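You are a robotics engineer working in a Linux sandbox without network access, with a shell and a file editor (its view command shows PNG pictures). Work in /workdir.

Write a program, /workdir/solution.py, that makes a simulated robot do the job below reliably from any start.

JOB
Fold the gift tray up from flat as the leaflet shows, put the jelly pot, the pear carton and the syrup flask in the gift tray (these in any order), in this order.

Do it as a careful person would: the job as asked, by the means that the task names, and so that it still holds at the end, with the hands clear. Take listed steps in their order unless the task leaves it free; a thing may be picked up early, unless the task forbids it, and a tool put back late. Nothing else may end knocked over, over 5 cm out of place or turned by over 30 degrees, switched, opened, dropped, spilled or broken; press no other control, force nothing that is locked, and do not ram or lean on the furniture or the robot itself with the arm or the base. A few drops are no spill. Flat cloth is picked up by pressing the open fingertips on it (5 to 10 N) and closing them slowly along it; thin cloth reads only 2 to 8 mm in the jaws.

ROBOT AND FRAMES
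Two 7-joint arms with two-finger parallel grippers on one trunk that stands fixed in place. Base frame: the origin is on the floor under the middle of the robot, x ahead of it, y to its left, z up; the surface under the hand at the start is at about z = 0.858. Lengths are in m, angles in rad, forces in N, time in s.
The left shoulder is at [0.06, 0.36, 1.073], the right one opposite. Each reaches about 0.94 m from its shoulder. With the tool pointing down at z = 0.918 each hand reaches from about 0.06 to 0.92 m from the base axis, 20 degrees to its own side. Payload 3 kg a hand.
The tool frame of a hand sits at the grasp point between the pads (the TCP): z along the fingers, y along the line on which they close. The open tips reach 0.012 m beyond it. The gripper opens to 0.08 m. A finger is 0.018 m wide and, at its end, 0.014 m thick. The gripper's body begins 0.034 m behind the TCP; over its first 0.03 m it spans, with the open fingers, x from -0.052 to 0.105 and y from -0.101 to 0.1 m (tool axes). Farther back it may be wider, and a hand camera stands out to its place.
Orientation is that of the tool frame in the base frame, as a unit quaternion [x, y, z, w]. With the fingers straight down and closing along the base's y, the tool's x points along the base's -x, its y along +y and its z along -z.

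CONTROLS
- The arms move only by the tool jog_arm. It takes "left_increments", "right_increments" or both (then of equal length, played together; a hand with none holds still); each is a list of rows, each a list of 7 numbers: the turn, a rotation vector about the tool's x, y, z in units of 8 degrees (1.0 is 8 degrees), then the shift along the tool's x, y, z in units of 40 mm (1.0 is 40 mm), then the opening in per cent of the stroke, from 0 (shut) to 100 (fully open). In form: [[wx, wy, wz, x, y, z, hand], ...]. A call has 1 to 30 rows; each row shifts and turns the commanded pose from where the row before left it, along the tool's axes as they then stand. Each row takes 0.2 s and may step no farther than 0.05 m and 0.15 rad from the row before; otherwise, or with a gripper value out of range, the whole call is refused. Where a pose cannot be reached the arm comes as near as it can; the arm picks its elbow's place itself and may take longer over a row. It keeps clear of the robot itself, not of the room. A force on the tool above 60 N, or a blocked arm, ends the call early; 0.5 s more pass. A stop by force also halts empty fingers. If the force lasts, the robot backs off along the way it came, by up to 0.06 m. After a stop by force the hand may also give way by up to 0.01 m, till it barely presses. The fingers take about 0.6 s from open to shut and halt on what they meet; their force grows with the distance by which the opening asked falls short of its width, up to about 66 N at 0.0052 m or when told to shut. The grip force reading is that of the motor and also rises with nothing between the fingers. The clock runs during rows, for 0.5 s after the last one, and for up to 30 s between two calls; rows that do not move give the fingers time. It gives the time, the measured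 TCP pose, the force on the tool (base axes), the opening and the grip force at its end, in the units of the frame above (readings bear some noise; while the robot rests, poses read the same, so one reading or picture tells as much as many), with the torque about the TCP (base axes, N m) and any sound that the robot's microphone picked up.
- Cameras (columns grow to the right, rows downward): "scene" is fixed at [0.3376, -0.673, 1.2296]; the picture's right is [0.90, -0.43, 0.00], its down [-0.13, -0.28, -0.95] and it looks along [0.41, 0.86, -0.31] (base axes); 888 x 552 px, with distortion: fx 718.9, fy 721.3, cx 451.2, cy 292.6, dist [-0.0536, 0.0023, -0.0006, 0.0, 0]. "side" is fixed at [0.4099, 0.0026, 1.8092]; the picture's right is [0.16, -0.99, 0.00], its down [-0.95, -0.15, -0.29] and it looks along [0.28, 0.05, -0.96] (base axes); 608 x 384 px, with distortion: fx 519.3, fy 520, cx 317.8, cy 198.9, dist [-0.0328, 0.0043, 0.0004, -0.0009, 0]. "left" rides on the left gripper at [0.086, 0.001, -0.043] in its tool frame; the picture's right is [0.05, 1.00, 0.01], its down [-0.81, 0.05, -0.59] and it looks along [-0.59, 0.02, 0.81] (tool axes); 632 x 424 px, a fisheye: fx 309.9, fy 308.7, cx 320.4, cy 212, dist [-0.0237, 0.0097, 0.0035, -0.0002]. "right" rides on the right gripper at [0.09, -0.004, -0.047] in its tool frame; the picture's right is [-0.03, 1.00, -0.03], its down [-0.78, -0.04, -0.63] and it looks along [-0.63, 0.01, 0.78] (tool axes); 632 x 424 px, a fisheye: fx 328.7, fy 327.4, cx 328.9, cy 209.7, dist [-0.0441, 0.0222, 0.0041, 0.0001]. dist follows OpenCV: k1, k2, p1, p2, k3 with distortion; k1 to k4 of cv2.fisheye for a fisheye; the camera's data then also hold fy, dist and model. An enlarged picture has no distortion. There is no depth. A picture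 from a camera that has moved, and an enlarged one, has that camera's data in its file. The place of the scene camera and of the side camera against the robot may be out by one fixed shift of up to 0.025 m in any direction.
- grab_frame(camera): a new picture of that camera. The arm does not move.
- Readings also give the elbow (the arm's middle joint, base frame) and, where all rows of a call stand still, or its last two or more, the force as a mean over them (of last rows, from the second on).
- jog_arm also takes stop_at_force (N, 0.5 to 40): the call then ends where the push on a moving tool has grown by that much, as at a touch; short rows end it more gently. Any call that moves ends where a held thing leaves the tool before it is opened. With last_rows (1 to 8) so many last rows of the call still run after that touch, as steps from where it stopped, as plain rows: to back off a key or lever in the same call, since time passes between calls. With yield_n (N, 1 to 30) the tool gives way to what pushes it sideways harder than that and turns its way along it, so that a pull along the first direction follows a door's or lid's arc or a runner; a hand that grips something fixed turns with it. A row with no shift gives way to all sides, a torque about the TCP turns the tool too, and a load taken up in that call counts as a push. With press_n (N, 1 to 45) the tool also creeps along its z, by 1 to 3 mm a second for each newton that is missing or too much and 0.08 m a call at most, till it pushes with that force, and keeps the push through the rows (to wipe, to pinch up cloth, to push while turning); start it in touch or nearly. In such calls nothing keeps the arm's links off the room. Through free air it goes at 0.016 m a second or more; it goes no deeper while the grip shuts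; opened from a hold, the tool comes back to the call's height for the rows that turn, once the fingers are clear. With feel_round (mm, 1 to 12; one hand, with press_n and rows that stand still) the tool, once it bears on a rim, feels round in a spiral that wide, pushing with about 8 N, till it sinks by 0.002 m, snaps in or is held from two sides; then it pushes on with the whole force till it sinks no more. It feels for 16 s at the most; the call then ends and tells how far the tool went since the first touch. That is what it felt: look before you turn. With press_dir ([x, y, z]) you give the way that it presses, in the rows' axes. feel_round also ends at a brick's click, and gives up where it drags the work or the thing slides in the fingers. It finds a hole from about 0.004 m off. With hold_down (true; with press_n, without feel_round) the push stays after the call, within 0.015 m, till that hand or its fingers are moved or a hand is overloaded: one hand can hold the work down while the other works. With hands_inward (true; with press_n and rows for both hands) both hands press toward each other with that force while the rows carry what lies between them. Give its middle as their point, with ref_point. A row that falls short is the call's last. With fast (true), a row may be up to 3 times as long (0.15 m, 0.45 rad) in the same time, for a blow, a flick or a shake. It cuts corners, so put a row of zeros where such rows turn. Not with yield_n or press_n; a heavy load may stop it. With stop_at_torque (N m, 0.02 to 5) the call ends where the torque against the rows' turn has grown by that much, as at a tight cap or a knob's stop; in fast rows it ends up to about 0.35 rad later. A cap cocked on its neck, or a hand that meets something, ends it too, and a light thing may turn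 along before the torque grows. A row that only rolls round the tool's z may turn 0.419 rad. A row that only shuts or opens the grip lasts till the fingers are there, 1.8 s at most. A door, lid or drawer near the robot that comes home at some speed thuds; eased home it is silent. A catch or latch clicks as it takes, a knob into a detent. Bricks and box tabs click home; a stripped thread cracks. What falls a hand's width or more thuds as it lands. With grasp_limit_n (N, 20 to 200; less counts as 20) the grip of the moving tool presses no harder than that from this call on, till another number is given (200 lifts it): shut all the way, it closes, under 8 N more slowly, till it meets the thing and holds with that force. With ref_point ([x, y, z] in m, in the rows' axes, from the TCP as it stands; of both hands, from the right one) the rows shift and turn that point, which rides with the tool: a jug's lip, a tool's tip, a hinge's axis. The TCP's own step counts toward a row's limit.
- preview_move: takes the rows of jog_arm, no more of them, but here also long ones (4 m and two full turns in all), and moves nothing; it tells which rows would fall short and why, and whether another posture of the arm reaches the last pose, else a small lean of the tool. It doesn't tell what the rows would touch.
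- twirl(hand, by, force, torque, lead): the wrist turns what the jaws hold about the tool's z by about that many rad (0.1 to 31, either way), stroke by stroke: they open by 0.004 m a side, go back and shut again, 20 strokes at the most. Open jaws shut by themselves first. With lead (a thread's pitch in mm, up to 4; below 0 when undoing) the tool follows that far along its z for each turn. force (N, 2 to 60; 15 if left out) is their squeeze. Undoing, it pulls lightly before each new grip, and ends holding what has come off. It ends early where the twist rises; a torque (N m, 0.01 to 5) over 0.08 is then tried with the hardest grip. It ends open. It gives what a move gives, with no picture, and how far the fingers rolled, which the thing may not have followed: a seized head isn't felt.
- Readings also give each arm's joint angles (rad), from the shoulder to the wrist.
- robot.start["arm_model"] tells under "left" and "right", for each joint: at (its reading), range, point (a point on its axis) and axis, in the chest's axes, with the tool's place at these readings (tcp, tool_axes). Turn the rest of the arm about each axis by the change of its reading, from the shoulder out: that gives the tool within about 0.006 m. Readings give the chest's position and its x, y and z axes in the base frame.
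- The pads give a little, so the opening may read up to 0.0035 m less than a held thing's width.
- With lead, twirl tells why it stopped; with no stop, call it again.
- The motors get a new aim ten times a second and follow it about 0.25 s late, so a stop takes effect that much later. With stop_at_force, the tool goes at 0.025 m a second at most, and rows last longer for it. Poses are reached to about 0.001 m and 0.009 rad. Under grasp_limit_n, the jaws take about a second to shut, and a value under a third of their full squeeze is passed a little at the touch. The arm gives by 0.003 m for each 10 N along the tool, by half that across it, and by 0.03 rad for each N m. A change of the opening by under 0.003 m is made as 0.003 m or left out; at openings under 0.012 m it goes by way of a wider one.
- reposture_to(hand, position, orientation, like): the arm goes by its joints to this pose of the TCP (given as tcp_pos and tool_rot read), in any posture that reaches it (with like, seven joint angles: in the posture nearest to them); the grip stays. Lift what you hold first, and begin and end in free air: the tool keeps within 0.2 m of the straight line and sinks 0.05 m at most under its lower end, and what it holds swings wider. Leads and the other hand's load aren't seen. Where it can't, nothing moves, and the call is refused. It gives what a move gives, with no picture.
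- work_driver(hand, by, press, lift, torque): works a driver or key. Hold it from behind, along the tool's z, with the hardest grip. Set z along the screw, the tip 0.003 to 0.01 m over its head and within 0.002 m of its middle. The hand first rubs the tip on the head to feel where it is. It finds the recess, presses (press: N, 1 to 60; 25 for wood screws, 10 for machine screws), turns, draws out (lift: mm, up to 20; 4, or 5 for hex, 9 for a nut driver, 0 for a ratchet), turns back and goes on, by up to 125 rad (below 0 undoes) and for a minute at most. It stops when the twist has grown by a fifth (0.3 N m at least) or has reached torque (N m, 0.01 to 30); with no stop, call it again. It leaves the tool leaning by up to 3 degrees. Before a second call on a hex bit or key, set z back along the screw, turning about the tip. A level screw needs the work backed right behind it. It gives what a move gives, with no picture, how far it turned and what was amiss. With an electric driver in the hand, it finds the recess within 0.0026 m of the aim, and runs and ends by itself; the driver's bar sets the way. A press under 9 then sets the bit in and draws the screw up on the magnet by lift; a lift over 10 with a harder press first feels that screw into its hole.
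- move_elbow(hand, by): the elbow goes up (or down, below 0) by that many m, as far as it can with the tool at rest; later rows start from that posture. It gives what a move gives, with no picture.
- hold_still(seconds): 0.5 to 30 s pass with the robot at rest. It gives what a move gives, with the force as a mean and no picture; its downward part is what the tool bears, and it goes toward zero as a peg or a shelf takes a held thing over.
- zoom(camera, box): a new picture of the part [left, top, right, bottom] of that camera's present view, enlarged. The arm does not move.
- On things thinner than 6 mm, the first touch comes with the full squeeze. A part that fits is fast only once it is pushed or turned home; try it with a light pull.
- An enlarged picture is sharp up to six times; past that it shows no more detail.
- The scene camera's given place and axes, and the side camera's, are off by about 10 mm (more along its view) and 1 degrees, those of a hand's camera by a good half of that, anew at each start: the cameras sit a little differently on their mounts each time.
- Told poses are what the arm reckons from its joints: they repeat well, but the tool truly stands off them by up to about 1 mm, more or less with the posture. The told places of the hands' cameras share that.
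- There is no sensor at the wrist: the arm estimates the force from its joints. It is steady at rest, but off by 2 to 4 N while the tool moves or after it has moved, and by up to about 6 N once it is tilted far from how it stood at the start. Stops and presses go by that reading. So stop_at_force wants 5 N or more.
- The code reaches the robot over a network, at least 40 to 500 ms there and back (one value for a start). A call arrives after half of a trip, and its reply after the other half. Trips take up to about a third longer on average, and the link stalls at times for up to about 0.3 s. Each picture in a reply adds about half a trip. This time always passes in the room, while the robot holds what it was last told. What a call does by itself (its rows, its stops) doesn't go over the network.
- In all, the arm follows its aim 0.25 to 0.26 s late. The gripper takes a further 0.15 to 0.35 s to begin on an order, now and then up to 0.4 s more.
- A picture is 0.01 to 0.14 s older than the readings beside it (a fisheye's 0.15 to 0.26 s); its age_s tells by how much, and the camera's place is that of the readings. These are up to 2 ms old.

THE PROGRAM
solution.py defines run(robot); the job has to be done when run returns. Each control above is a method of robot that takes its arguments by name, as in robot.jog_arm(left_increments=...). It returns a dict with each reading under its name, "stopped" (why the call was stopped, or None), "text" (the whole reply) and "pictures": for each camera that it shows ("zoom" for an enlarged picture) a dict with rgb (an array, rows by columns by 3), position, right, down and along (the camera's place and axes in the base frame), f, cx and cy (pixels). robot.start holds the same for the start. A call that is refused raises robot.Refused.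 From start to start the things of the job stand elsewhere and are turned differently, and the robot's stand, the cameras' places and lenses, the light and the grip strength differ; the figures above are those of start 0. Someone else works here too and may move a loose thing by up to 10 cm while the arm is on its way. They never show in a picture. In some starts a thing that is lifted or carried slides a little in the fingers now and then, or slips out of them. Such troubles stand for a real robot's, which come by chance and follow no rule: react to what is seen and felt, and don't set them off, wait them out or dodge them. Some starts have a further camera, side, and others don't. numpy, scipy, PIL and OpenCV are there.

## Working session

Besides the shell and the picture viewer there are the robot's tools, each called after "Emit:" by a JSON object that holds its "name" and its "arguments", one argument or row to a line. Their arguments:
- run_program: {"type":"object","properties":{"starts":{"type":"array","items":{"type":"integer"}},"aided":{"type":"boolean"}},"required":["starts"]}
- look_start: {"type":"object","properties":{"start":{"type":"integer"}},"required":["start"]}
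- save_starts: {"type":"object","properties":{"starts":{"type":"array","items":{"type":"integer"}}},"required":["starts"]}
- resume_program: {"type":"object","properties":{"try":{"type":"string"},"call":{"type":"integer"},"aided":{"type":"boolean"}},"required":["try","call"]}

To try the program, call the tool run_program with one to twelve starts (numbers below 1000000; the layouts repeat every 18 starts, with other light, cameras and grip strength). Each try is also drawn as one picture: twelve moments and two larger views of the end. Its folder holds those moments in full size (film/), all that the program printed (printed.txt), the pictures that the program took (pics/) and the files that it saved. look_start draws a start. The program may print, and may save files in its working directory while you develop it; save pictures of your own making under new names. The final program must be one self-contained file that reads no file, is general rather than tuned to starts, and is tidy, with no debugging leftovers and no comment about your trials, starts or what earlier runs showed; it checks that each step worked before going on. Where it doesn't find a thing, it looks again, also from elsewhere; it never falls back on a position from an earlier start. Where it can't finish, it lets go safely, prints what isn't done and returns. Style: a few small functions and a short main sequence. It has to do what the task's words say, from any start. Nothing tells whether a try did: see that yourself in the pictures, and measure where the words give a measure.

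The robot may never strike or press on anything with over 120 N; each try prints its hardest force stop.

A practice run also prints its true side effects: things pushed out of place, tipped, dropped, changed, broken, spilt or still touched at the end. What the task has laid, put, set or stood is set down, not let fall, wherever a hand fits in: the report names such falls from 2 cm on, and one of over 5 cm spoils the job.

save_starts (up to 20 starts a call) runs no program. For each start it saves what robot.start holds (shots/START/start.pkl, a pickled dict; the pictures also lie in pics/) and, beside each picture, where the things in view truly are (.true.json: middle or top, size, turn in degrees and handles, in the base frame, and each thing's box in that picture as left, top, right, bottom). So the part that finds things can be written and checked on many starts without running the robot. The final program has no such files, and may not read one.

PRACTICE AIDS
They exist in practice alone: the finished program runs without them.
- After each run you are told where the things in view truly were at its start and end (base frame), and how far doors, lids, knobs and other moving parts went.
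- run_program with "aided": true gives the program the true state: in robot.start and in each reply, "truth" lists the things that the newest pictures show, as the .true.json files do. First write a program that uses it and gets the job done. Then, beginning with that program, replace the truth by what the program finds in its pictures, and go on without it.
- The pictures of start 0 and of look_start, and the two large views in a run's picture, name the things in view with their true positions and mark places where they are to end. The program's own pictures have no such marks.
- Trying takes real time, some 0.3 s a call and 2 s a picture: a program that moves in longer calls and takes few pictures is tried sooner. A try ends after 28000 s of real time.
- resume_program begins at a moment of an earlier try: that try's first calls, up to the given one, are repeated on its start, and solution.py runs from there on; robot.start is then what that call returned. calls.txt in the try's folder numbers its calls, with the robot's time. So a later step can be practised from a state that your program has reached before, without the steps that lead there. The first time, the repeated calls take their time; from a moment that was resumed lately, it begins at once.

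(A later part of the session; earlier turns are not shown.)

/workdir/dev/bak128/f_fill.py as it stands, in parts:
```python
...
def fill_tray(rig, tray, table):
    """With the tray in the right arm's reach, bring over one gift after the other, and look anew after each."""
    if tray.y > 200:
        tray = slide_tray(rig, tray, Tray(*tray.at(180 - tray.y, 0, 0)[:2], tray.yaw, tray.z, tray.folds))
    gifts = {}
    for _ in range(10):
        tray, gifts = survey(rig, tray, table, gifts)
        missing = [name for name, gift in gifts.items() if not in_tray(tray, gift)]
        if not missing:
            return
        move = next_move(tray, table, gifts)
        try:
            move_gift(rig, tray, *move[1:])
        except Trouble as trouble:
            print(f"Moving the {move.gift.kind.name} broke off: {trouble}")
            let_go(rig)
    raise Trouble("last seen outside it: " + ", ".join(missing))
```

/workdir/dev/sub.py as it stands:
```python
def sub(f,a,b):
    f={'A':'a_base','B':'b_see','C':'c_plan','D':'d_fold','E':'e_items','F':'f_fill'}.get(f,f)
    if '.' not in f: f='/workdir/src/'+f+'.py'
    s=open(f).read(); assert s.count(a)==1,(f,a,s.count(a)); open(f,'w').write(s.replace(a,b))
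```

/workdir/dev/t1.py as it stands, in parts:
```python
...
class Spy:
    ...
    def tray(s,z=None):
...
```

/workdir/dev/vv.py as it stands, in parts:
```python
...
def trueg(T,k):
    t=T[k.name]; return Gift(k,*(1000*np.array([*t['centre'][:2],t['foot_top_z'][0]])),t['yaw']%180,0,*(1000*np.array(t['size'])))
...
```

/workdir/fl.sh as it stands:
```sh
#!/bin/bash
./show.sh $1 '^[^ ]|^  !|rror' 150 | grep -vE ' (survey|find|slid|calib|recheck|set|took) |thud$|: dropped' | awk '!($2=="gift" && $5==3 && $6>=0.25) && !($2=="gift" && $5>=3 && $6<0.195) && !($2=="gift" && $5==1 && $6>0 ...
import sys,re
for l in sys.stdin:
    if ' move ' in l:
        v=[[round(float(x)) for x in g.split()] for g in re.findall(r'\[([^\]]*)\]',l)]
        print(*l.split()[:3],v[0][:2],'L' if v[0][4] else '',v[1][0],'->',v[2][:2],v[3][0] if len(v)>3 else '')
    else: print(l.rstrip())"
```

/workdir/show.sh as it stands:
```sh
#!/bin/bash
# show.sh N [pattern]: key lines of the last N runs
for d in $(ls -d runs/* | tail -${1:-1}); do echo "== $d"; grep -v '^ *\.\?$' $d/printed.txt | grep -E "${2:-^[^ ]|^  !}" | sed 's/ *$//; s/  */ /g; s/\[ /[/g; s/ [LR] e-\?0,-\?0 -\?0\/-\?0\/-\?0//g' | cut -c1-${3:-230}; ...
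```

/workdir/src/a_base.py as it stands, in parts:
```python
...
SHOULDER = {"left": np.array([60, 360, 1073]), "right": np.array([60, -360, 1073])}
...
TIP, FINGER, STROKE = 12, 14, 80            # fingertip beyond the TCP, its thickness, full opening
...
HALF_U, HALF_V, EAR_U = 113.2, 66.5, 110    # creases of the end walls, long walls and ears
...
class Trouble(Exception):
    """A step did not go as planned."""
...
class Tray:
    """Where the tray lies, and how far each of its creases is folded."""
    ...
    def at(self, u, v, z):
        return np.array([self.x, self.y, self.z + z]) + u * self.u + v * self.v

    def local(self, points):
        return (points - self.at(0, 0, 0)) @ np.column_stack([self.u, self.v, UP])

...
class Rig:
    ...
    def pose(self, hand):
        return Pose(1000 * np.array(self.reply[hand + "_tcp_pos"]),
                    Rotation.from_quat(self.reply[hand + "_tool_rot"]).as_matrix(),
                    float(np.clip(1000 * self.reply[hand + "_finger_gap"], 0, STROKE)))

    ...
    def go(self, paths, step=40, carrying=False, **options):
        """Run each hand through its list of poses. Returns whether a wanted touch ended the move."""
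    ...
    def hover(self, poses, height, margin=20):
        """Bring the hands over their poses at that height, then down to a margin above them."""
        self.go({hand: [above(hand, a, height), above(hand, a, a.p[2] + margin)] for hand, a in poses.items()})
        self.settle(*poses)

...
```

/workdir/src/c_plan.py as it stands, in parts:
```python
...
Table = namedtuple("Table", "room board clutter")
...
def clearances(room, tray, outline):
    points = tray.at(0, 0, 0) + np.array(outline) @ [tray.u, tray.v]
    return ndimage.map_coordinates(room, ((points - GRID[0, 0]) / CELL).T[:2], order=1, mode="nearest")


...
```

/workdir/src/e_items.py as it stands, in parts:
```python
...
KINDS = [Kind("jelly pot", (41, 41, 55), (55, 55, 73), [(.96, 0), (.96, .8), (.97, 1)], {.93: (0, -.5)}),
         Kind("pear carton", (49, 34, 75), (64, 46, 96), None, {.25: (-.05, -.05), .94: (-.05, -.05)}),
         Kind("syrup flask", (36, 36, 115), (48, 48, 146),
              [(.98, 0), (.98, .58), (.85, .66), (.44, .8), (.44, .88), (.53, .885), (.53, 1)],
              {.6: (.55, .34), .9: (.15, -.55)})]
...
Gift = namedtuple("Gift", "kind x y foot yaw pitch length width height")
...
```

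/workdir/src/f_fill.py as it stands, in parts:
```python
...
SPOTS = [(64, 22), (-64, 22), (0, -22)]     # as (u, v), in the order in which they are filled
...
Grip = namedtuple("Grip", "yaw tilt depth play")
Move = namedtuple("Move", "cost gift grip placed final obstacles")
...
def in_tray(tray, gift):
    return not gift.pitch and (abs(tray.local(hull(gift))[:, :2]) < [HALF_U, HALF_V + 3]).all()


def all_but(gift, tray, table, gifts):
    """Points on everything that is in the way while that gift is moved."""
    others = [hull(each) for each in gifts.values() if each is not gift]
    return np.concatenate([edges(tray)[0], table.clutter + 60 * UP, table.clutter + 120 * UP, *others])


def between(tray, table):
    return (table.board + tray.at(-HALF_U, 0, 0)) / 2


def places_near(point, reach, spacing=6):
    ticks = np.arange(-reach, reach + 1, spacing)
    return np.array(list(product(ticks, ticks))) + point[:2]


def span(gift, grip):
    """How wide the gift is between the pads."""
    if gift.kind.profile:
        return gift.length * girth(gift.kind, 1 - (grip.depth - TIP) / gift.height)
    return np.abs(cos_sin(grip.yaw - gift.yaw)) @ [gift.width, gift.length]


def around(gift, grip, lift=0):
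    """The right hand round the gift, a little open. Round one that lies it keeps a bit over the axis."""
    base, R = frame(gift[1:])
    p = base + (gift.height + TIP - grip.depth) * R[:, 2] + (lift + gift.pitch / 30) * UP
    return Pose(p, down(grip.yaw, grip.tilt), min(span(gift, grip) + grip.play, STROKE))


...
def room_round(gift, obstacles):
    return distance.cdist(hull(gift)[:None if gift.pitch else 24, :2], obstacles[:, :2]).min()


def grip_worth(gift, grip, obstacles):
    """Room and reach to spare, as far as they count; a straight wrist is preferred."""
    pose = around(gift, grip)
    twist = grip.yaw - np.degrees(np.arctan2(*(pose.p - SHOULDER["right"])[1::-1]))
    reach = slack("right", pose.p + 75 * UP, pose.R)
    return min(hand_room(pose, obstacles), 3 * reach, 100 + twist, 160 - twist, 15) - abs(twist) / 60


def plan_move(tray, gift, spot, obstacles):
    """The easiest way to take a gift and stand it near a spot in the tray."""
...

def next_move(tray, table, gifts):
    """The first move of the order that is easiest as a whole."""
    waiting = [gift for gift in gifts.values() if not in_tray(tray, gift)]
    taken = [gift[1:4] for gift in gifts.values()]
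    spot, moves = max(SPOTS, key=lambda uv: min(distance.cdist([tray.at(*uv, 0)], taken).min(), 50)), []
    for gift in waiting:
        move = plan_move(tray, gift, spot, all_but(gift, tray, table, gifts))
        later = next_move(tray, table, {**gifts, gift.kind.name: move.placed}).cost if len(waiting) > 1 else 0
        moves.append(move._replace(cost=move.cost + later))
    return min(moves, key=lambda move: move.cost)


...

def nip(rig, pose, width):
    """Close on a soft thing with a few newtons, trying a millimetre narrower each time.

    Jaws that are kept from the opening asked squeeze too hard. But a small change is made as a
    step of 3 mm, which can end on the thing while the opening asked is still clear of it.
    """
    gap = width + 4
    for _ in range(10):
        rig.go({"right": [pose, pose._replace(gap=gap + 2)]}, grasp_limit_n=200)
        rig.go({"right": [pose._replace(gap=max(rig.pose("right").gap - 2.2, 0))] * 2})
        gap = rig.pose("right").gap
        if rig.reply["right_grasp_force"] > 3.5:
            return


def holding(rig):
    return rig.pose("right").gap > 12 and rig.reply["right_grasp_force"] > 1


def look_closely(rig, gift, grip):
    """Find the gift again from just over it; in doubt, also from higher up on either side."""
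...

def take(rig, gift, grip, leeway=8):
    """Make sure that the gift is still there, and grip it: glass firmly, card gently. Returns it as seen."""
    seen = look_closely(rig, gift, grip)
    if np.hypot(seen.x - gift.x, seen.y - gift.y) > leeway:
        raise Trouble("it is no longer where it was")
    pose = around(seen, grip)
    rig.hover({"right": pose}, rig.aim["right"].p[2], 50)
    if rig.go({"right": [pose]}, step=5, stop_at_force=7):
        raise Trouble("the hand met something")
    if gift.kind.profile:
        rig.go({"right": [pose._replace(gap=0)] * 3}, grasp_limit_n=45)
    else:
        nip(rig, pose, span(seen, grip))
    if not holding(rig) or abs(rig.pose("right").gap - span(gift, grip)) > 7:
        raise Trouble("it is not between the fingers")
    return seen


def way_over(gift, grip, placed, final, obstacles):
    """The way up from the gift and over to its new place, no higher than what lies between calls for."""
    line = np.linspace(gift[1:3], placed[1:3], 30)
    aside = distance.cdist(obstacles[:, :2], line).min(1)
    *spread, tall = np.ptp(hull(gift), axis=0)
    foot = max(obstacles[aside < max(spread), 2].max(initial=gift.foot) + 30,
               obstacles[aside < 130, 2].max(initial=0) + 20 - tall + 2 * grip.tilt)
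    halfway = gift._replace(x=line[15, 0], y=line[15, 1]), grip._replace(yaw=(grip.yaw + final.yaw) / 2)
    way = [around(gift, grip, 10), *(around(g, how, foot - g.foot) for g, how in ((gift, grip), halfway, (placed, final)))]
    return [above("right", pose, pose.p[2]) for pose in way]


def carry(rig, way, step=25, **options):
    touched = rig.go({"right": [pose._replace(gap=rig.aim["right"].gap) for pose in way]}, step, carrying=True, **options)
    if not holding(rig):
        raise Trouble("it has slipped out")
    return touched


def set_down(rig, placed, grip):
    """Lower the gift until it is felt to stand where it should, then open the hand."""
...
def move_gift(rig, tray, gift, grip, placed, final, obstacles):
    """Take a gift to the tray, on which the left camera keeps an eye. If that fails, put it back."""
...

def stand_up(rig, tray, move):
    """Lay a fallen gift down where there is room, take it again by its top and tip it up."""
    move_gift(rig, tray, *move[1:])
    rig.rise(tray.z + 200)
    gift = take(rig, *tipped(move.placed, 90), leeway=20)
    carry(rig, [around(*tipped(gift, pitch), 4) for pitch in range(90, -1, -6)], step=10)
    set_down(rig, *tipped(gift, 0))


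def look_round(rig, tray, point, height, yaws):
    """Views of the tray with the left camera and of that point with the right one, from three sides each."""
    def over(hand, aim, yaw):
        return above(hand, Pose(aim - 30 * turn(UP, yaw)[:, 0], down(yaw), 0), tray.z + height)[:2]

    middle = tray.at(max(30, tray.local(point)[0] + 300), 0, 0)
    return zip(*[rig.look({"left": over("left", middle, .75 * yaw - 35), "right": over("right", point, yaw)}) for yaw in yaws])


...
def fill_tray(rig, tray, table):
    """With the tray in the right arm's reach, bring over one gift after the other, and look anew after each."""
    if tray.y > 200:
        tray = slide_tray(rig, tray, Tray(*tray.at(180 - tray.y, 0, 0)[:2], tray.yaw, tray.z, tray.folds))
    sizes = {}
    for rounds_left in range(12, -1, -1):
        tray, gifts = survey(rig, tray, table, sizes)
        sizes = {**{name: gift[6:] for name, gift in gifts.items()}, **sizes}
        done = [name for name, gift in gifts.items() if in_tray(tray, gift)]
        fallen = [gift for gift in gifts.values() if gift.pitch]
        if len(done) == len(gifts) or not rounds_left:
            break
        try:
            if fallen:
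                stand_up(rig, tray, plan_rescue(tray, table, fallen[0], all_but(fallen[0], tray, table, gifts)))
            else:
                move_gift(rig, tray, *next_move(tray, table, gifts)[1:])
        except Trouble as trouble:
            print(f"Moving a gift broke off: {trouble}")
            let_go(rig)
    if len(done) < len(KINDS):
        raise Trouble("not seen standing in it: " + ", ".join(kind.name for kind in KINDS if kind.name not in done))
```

```bash
cd /workdir; ./fl.sh 3
```

```text
== runs/134_start13
36 move carton [670, -219]  -27 -> [522, 237] 91
56 DROPPED carton {'carton', [0.593, -0.068, 0.912], 'yaw': 1.0, 'tilt': 0
67 move pot [572, -211]  15 -> [522, 244] 46
76 DROPPED pot {'pot', [0.385, -0.074, 0.894], 'yaw': -150.0, 'tilt': 90
 ! 79 right hand out of reach, approached as far as the arm can: row 6 (row 6: the arm is stretched; short by 0.028 m and 0.0 rad)
87 carton 3 0.20 [-1 2 0 -1 0] y-2
97 pot 6 0.28 [-3 0 8 3 1] P90 yaw121 tilt90
97 carton 6 0.29 [-1 -1 2 1 0] y-0
97 move pot [309, -116] L 122 -> [440, -139] 25
100 pot 1 0.24 [0 0 8 3 1] P90 yaw119 tilt90
111 pot 1 0.22 [1 0 6 3 1] P90 yaw26 tilt90
115 tipped 2 [0.87, 0.932] [0.8 0.2 -2. ]
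 ! 120 right hand out of reach, approached as far as the arm can: row 7 (row 7: joint 5, 6 at its end (1 is at the shoulder); short by 0.029 m and 0.0
 ! 123 right hand out of reach, approached as far as the arm can: row 1 (row 1: joint 5, 6 at its end (1 is at the shoulder); short by 0.002 m and 0.0
 ! 126 right hand out of reach, approached as far as the arm can: row 1 (row 1: joint 5, 6 at its end (1 is at the shoulder); short by 0.009 m and 0.1
128 pot 3 0.20 [268 -235 11 8 1]
 ! 129 right hand out of reach, approached as far as the arm can: row 1 (row 1: joint 5, 6 at its end (1 is at the shoulder); short by 0.001 m and 0.1
FAILED a pose is out of reach
{'pot', [0.447, -0.138, 0.899], 'yaw': 8.0, 'tilt': 0
{'carton', [0.653, -0.057, 0.912], 'yaw': -79.0, 'tilt': 0
{'flask', [0.774, -0.24, 0.95], 'yaw': 139.0, 'tilt': 0
== runs/134_start2
36 move carton [581, -178]  -6 -> [522, 246] 88
60 DROPPED carton {'carton', [0.543, -0.013, 0.9], 'yaw': -4.0, 'tilt': 0
71 move carton [543, -11]  -5 -> [522, 246] 88
74 carton 1 0.16 [-27 39 -1 0 0] y15
77 carton 2 0.17 [0 -1 -1 0 0] y-3
79 carton 3 0.22 [1 1 -1 0 0] y0
112 carton 3 0.20 [68 -567 -1 -1 0] y-11
112 move pot [493, -166]  30 -> [519, 124] 44
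121 DROPPED pot {'pot', [0.539, -0.085, 0.878], 'yaw': 85.0, 'tilt': 90
132 carton 3 0.21 [68 -567 -1 0 0] y-14
142 pot 6 0.24 [-2 -1 11 10 1] P90 yaw355 tilt90
151 pot 6 0.24 [-1 -1 9 8 1] P90 yaw355 tilt90
151 move pot [538, -86] L -5 -> [441, -107] 50
165 pot 1 0.15 [10 -9 3 14 1] P90 yaw17 tilt90
168 pot 2 0.18 [-1 1 3 14 1] P90 yaw49 tilt90
170 pot 3 0.21 [-1 1 3 14 1] P90 yaw49 tilt90
Moving a broke off: it is no longer where it was
181 carton 3 0.20 [67 -566 0 1 0] y-11
191 pot 6 0.28 [-2 -1 4 14 1] P90 yaw44 tilt90
191 move pot [374, -43] L 44 -> [441, -107] 50
194 pot 1 0.23 [-2 -1 4 14 1] P90 yaw48 tilt90
205 pot 1 0.24 [-1 0 8 9 1] P90 yaw47 tilt90
Moving a broke off: it is no longer where it was
216 carton 3 0.21 [63 -565 1 1 0] y-6
226 pot 6 0.28 [-2 -1 9 9 1] P90 yaw44 tilt90
226 move pot [403, -65] L 44 -> [441, -107] 50
229 pot 1 0.24 [-2 -1 9 9 1] P90 yaw46 tilt90
240 pot 1 0.14 [21 -7 4 13 1] P90 yaw95 tilt90
243 pot 2 0.15 [21 -7 4 13 1] P90 yaw96 tilt90
Moving a broke off: it is no longer where it was
256 carton 3 0.20 [64 -561 6 7 0] y-83
266 pot 6 0.27 [-1 1 4 13 1] P90 yaw55 tilt90
266 move pot [357, -41] L 55 -> [441, -107] 50
280 pot 1 0.24 [0 0 2 15 1] P90 yaw53 tilt90
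Moving a broke off: it is no longer where it was
301 pot 6 0.28 [0 -2 3 16 1] P90 yaw52 tilt90
301 move pot [421, -87] L 52 -> [441, -107] 50
304 pot 1 0.24 [-2 -3 3 16 1] P90 yaw52 tilt90
Moving a broke off: it is no longer where it was
336 pot 6 0.28 [-1 -2 9 10 1] P90 yaw53 tilt90
336 move pot [423, -87] L 53 -> [441, -107] 50
339 pot 1 0.23 [-1 -3 9 10 1] P90 yaw52 tilt90
350 pot 1 0.14 [11 -9 7 10 1] P90 yaw13 tilt90
353 pot 2 0.12 [6 -6 7 10 1] P90 yaw18 tilt90
355 pot 3 0.22 [0 1 7 10 1] P90 yaw47 tilt90
Moving a broke off: it is no longer where it was
366 carton 3 0.20 [67 -567 0 0 0] y-14
376 pot 6 0.27 [-1 0 9 12 1] P90 yaw46 tilt90
376 move pot [373, -41] L 46 -> [441, -107] 50
379 pot 1 0.22 [-2 -2 9 12 1] P90 yaw50 tilt90
Moving a broke off: it is no longer where it was
411 pot 6 0.27 [-1 -3 8 9 1] P90 yaw51 tilt90
411 move pot [412, -76] L 51 -> [441, -107] 50
Moving a broke off: stopped in row 4 (right hand): the held thing left the tool; the commanded pose is now the measured one
429 carton 3 0.20 [69 -567 -1 0 0] y-7
439 pot 6 0.28 [-1 -1 6 13 1] P90 yaw46 tilt90
439 move pot [414, -88] L 46 -> [441, -107] 50
442 pot 1 0.24 [-2 -2 6 13 1] P90 yaw48 tilt90
Moving a broke off: it is no longer where it was
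464 carton 3 0.20 [68 -567 -2 -1 0] y-13
474 pot 6 0.28 [0 -1 5 14 1] P90 yaw51 tilt90
FAILED not seen standing in it: pot, flask
{'pot', [0.426, -0.086, 0.878], 'yaw': 142.0, 'tilt': 90
{'carton', [0.523, 0.246, 0.9], 'yaw': 89.0, 'tilt': 0
{'flask', [0.669, -0.157, 0.932], 'yaw': 120.0, 'tilt': 0
== runs/134_start7
36 move flask [691, -145]  15 -> [537, 270] 49
45 DROPPED flask {'flask', [0.593, -0.034, 0.888], 'yaw': -69.0, 'tilt': 89
65 flask 6 0.28 [1 0 8 83 -2] P90 yaw200 tilt89
65 move flask [594, -34] L 20 -> [451, 16] 180
Moving a broke off: the hand met something
91 flask 6 0.29 [1 -1 8 83 -2] P90 yaw200 tilt89
91 move flask [594, -35] L 20 -> [451, 16] 180
Moving a broke off: the hand met something
117 flask 6 0.29 [1 -1 9 83 -2] P90 yaw200 tilt89
117 move flask [594, -35] L 20 -> [451, 16] 180
Moving a broke off: the hand met something
143 flask 6 0.29 [1 -1 9 83 -2] P90 yaw200 tilt89
143 move flask [594, -35] L 20 -> [451, 16] 180
Moving a broke off: the hand met something
169 flask 6 0.30 [1 -1 8 83 -2] P90 yaw200 tilt89
169 move flask [594, -35] L 20 -> [451, 16] 180
Moving a broke off: the hand met something
195 flask 6 0.30 [0 -1 8 83 -2] P90 yaw200 tilt89
195 move flask [594, -35] L 20 -> [451, 16] 180
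Moving a broke off: the hand met something
221 flask 6 0.30 [1 -1 6 85 -2] P90 yaw199 tilt90
221 move flask [595, -35] L 19 -> [451, 16] 180
Moving a broke off: the hand met something
247 flask 6 0.29 [0 -1 6 85 -2] P90 yaw199 tilt90
247 move flask [594, -35] L 19 -> [451, 16] 180
Moving a broke off: the hand met something
273 flask 6 0.30 [1 -1 6 85 -2] P90 yaw199 tilt90
273 move flask [595, -35] L 19 -> [451, 16] 180
Moving a broke off: the hand met something
299 flask 6 0.30 [1 -1 6 85 -2] P90 yaw199 tilt90
299 move flask [595, -35] L 19 -> [451, 16] 180
Moving a broke off: the hand met something
325 flask 6 0.30 [0 -1 6 85 -2] P90 yaw199 tilt90
325 move flask [594, -35] L 19 -> [451, 16] 180
Moving a broke off: the hand met something
351 flask 6 0.29 [0 -1 6 85 -2] P90 yaw199 tilt90
FAILED not seen standing in it: pot, carton, flask
{'pot', [0.517, -0.116, 0.908], 'yaw': -81.0, 'tilt': 0
{'carton', [0.623, -0.142, 0.919], 'yaw': 122.0, 'tilt': 0
{'flask', [0.594, -0.034, 0.888], 'yaw': -70.0, 'tilt': 90
```

```bash
cd /workdir && python3 - <<'E'
exec(open('/workdir/dev/sub.py').read())
s=open('src/f_fill.py').read(); i=s.index('def next_move('); j=s.index('def nip(')
s=s[:i]+'''def plan_order(tray, table, gifts):
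    """The first move of the order that is easiest as a whole."""
    taken = [gift[1:4] for gift in gifts.values()]
    spot, moves = max(SPOTS, key=lambda uv: min(distance.cdist([tray.at(*uv, 0)], taken).min(), 50)), []
    for gift in waiting(tray, gifts):
        move = plan_move(tray, gift, spot, all_but(gift, tray, table, gifts))
        after = {**gifts, gift.kind.name: move.placed}
        moves.append(move._replace(cost=move.cost + (plan_order(tray, table, after).cost if waiting(tray, after) else 0)))
    return min(moves, key=lambda move: move.cost)


def tipped(gift, pitch):
    """A fallen gift on its way up, and the slanting grip on its top that swings round with it."""
    return gift._replace(pitch=pitch), Grip(gift.yaw, 42 - pitch, 20, 14)


def plan_rescue(tray, table, gift, obstacles):
    """The easiest way to take a fallen gift by its middle and lay it where the hand can tip it up.

    It is laid askew to the arm, since the wrist would otherwise have to bend through straight.
    """
    obstacles, moves = obstacles[np.linalg.norm(obstacles - between(tray, table), axis=1) < 420], []
    for (x, y), twist, flip in product(places_near(between(tray, table), 180, 30), (-70, -45, 45, 70, 95), (0, 180)):
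        laid = Gift(gift.kind, x, y, tray.z, bearing([x, y]) + twist, *gift[5:])
        room = clearances(table.room, Tray(x, y, laid.yaw, 0), list(product((-35, 35), (-100, -40, 40, 100)))).min()
        if x > 430 and room > -10 and tray.local(laid[1:4])[0] < -HALF_U:
            grip, final = (Grip((g.yaw + flip + 120) % 360 - 120, 0, g.height / 2 + TIP, play) for g, play in ((gift, 26), (laid, 7)))
            eases = [grip_worth(*hold, obstacles) for hold in ((gift, grip), (laid, final), tipped(laid, 90), tipped(laid, 0))]
            eases += [min(room, room_round(laid, obstacles) - 10, 15), 4 if flip else 15]
            moves.append(Move(np.exp(-np.array(eases) / 4).sum(), gift, grip, laid, final, obstacles))
    if not moves:
        raise Trouble("there is no room to stand it up")
    return min(moves, key=lambda move: move.cost)


def next_move(tray, table, gifts):
    """A fallen gift comes first, unless the hand does not get at it while others still wait."""
    for gift in gifts.values():
        if gift.pitch:
            move = plan_rescue(tray, table, gift, all_but(gift, tray, table, gifts))
            if move.cost < 1 or not waiting(tray, gifts):
                return move
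    return plan_order(tray, table, gifts)


'''+s[j:]
i=s.index('def take('); j=s.index('def way_over(')
s=s[:i]+'''def close_on(rig, gift, grip):
    """Grip the gift that is between the jaws: glass firmly, card gently."""
    if gift.kind.profile:
        rig.go({"right": [around(gift, grip)._replace(gap=0)] * 3}, grasp_limit_n=45)
    else:
        nip(rig, around(gift, grip), span(gift, grip))
    if not holding(rig) or abs(rig.pose("right").gap - span(gift, grip)) > 7:
        raise Trouble("it is not between the fingers")


def take(rig, gift, grip):
    """Make sure that the gift is still there, and grip it. Returns it as seen."""
    seen = look_closely(rig, gift, grip)
    if np.hypot(seen.x - gift.x, seen.y - gift.y) > (20 if gift.pitch else 8):
        raise Trouble("it is no longer where it was")
    rig.hover({"right": around(seen, grip)}, rig.aim["right"].p[2], 50)
    if rig.go({"right": [around(seen, grip)]}, step=5, stop_at_force=7):
        raise Trouble("the hand met something")
    close_on(rig, seen, grip)
    return seen


'''+s[j:]
i=s.index('def stand_up('); j=s.index('def look_round(')
s=s[:i]+'''def tip_up(rig, gift):
    """With the jaws still round the lying gift, so that it cannot roll off, shift to its top and stand it up."""
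    rig.go({"right": [around(*tipped(gift, 90))._replace(gap=rig.aim["right"].gap)]}, step=8)
    close_on(rig, *tipped(gift, 90))
    carry(rig, [around(*tipped(gift, pitch), 4) for pitch in range(90, -1, -6)], step=10)
    set_down(rig, *tipped(gift, 0))


'''+s[j:]
open('src/f_fill.py','w').write(s)
sub('F','''def all_but(''','''def waiting(tray, gifts):
    return [gift for gift in gifts.values() if not gift.pitch and not in_tray(tray, gift)]


def all_but(''')
sub('F','''def grip_worth(''','''def bearing(point):
    return np.degrees(np.arctan2(point[1] - SHOULDER["right"][1], point[0] - SHOULDER["right"][0]))


def grip_worth(''')
sub('F','''grip.yaw - np.degrees(np.arctan2(*(pose.p - SHOULDER["right"])[1::-1]))''','grip.yaw - bearing(pose.p)')
sub('F','''        fallen = [gift for gift in gifts.values() if gift.pitch]
''','')
sub('F','''            if fallen:
                stand_up(rig, tray, plan_rescue(tray, table, fallen[0], all_but(fallen[0], tray, table, gifts)))
            else:
                move_gift(rig, tray, *next_move(tray, table, gifts)[1:])
''','''            move = next_move(tray, table, gifts)
            move_gift(rig, tray, *move[1:])
            # A fallen gift that had to be taken the wrong way round is only turned for now.
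            if move.gift.pitch and abs(move.final.yaw - move.placed.yaw) < 90:
                tip_up(rig, move.placed)
''')
E
python3 dev/mk.py drop2; cat > dev/g6.py <<'E'
import sys; sys.path[:0]=['/workdir/dev']
from vv import *
for f in sorted(glob.glob('runs/1[12]*/state.pkl')):
    run=f.split('/')[1]; t,tb,m=pickle.load(open(f,'rb')); table=Table(*tb); tray=Tray(**t); tray.y=min(tray.y,190)
    T=[x for x in pickle.load(open(f'runs/{run}/log.pkl','rb')) if x[0]=='gift'][0][3]; gifts={k.name:trueg(T,k) for k in KINDS}; out=[]
    while waiting(tray,gifts):
        mv=next_move(tray,table,gifts); gifts[mv.gift.kind.name]=mv.placed
        out.append('%s %.0f>%.0f t%d d%d (%.0f %.0f %.0f)'%(mv.gift.kind.name[:4],mv.grip.yaw,mv.final.yaw,mv.grip.tilt,mv.grip.depth,grip_worth(mv.gift,mv.grip,mv.obstacles),grip_worth(mv.placed,mv.final,mv.obstacles),room_round(mv.placed,mv.obstacles)))
    print(run,' | '.join(out),flush=True)
E
timeout 500 python3 dev/g6.py
```

```text
111_start11 jell 15>92 t0 d24 (15 14 24) | pear 5>92 t0 d24 (15 14 19) | syru 15>92 t12 d24 (15 14 21)
111_start13 pear -27>2 t0 d24 (14 14 18) | jell 15>92 t0 d24 (15 14 20) | syru 15>47 t0 d24 (15 15 23)
111_start14 jell 15>88 t0 d24 (15 14 18) | pear -33>88 t25 d24 (14 14 21) | syru 15>43 t0 d24 (15 15 17)
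111_start15 pear -32>91 t12 d24 (13 13 21) | jell 45>91 t0 d24 (15 14 20) | syru 15>46 t0 d24 (15 15 26)
111_start16 pear 74>-11 t12 d24 (14 14 18) | jell 15>79 t0 d24 (15 14 21) | syru 15>34 t12 d24 (15 15 19)
111_start9 pear 34>78 t0 d24 (15 15 19) | jell 30>78 t0 d24 (15 14 21) | syru 30>33 t0 d24 (15 15 14)
117_start12 jell -15>82 t12 d24 (14 14 19) | pear -5>82 t0 d24 (14 14 17) | syru 15>37 t0 d24 (15 15 13)
117_start14 jell 15>87 t0 d24 (15 14 18) | pear -33>87 t25 d24 (13 14 21) | syru 15>42 t0 d24 (15 15 17)
117_start16 pear 74>-8 t12 d24 (14 14 18) | jell 15>82 t0 d24 (15 14 21) | syru 15>37 t12 d24 (15 15 19)
128_start37 pear 7>80 t0 d24 (15 15 17) | jell 30>80 t0 d24 (15 14 20) | syru 30>35 t12 d24 (15 15 13)
128_start38 pear -6>0 t0 d24 (11 14 19) | jell 30>90 t0 d24 (15 14 21) | syru 15>45 t0 d24 (15 15 24)
128_start40 pear -49>-9 t12 d24 (13 12 19) | jell 30>81 t0 d24 (15 14 19) | syru 15>36 t0 d24 (15 15 17)
128_start41 jell 0>91 t12 d24 (13 14 18) | pear 48>91 t25 d24 (14 14 18) | syru 15>46 t0 d24 (15 15 15)
```

Emit:
{"name": "run_program", "arguments": {
  "starts": [2,7,13],
  "aided": true
}}

```text
start 2: the simulator could not run this start; take another

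start 7: the simulator could not run this start; take another

start 13: the simulator could not run this start; take another
```

```bash
cd /workdir; ./fl.sh 3 | grep -v 'carton 3 0.2[01]'
```

```text
== runs/135_start13
36 move carton [670, -219]  -28 -> [522, 238] 91
56 DROPPED carton {'carton', [0.571, -0.025, 0.9], 'yaw': -3.0, 'tilt': 87
77 carton 6 0.24 [-2 -1 6 30 0] y-21 P90 yaw336 tilt87
86 carton 6 0.20 [118 -499 0 24 0] y14 P0 yaw191 tilt87
86 carton 6 0.25 [-1 -2 4 28 0] y-21 P90 yaw336 tilt87
86 move carton [570, -27] L -24 -> [440, -139] 75
118 tipped 179 [0.876, 0.962] [0.9 1.4 -1.3]
141 carton 6 0.21 [-1 0 2 1 0] y-1 P0 yaw74 tilt180
150 carton 6 0.23 [-1 0 2 1 0] y1 P0 yaw76 tilt180
150 move pot [572, -211]  15 -> [523, 245] 46
159 DROPPED pot {'pot', [0.55, 0.031, 0.897], 'yaw': 100.0, 'tilt': 90
 ! 162 right hand out of reach, approached as far as the arm can: row 5 (row 5: the arm is stretched; short by 0.036 m and 0.0 rad)
170 pot 3 0.22 [-1 23 11 -1 2] P0 yaw36 tilt90
180 pot 6 0.25 [-2 0 8 -4 2] P90 yaw188 tilt90
180 carton 6 0.22 [-1 -1 1 0 0] y1 P0 yaw76 tilt180
== runs/135_start2
36 move carton [581, -178]  -7 -> [522, 247] 89
58 DROPPED carton {'carton', [0.497, -0.084, 0.881], 'yaw': -60.0, 'tilt': 85
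79 carton 6 0.20 [93 -235 2 33 0] y46 P0 yaw346 tilt85
79 carton 6 0.22 [3 -3 0 31 0] y-89 P90 yaw31 tilt85
79 carton 6 0.26 [0 1 10 41 -15] y-89 P90 yaw211 tilt85
79 move pot [495, -166]  75 -> [523, 253] 44
88 DROPPED pot {'pot', [0.51, 0.015, 0.881], 'yaw': 10.0, 'tilt': 90
109 pot 6 0.26 [0 -2 1 7 3] P90 yaw280 tilt90
109 carton 6 0.20 [91 -231 10 40 0] y-62 P0 yaw58 tilt85
109 carton 6 0.23 [3 -2 1 31 0] y-88 P90 yaw32 tilt85
109 carton 6 0.25 [0 1 9 40 -15] y90 P90 yaw210 tilt85
109 move flask [669, -157]  15 -> [512, 247] 44
118 DROPPED flask {'flask', [0.597, -0.048, 0.877], 'yaw': 126.0, 'tilt': 90
139 pot 6 0.26 [0 -2 2 8 3] P90 yaw279 tilt90
139 carton 6 0.21 [107 -234 3 35 0] y67 P0 yaw349 tilt87
139 carton 6 0.24 [1 -2 0 32 0] y-90 P90 yaw12 tilt87
139 carton 6 0.25 [1 -3 10 41 -15] y-89 P90 yaw193 tilt87
139 flask 6 0.25 [-1 -1 4 83 1] P90 yaw216 tilt90
139 move carton [484, -88] L 13 -> [442, -167] -58
142 carton 1 0.19 [-1 0 10 41 -15] y-89 P90 yaw13 tilt87
145 carton 2 0.22 [-2 2 10 41 -15] y-87 P90 yaw195 tilt87
Moving a broke off: stopped in row 13 (right hand): the held thing left the tool; the commanded pose is now the measured one
164 carton 3 0.22 [153 -153 4 28 0] y44 P0 yaw76 tilt98
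== runs/135_start7
36 move flask [691, -145]  15 -> [535, 271] 48
45 DROPPED flask {'flask', [0.703, 0.027, 0.888], 'yaw': -96.0, 'tilt': 90
65 flask 6 0.29 [-1 0 7 84 -2] P90 yaw355 tilt90
65 move pot [517, -115]  15 -> [535, 271] 48
74 DROPPED pot {'pot', [0.51, 0.06, 0.894], 'yaw': -93.0, 'tilt': 90
85 pot 3 0.22 [5 11 2 4 -2] P0 yaw207 tilt90
95 pot 6 0.31 [0 1 6 8 -2] P90 yaw178 tilt90
95 flask 6 0.29 [-2 0 8 85 -2] P90 yaw355 tilt90
95 move pot [510, 61] L 178 -> [448, -163] 97
109 tipped 1 [0.87, 0.933] [0.4 0.6 -1.6]
132 flask 6 0.29 [-2 -1 8 85 -2] P90 yaw354 tilt90
132 move pot [446, -161]  30 -> [514, 264] 48
163 flask 6 0.29 [-2 0 8 84 -2] P90 yaw355 tilt90
163 move carton [618, -135]  36 -> [541, 143] 93
```

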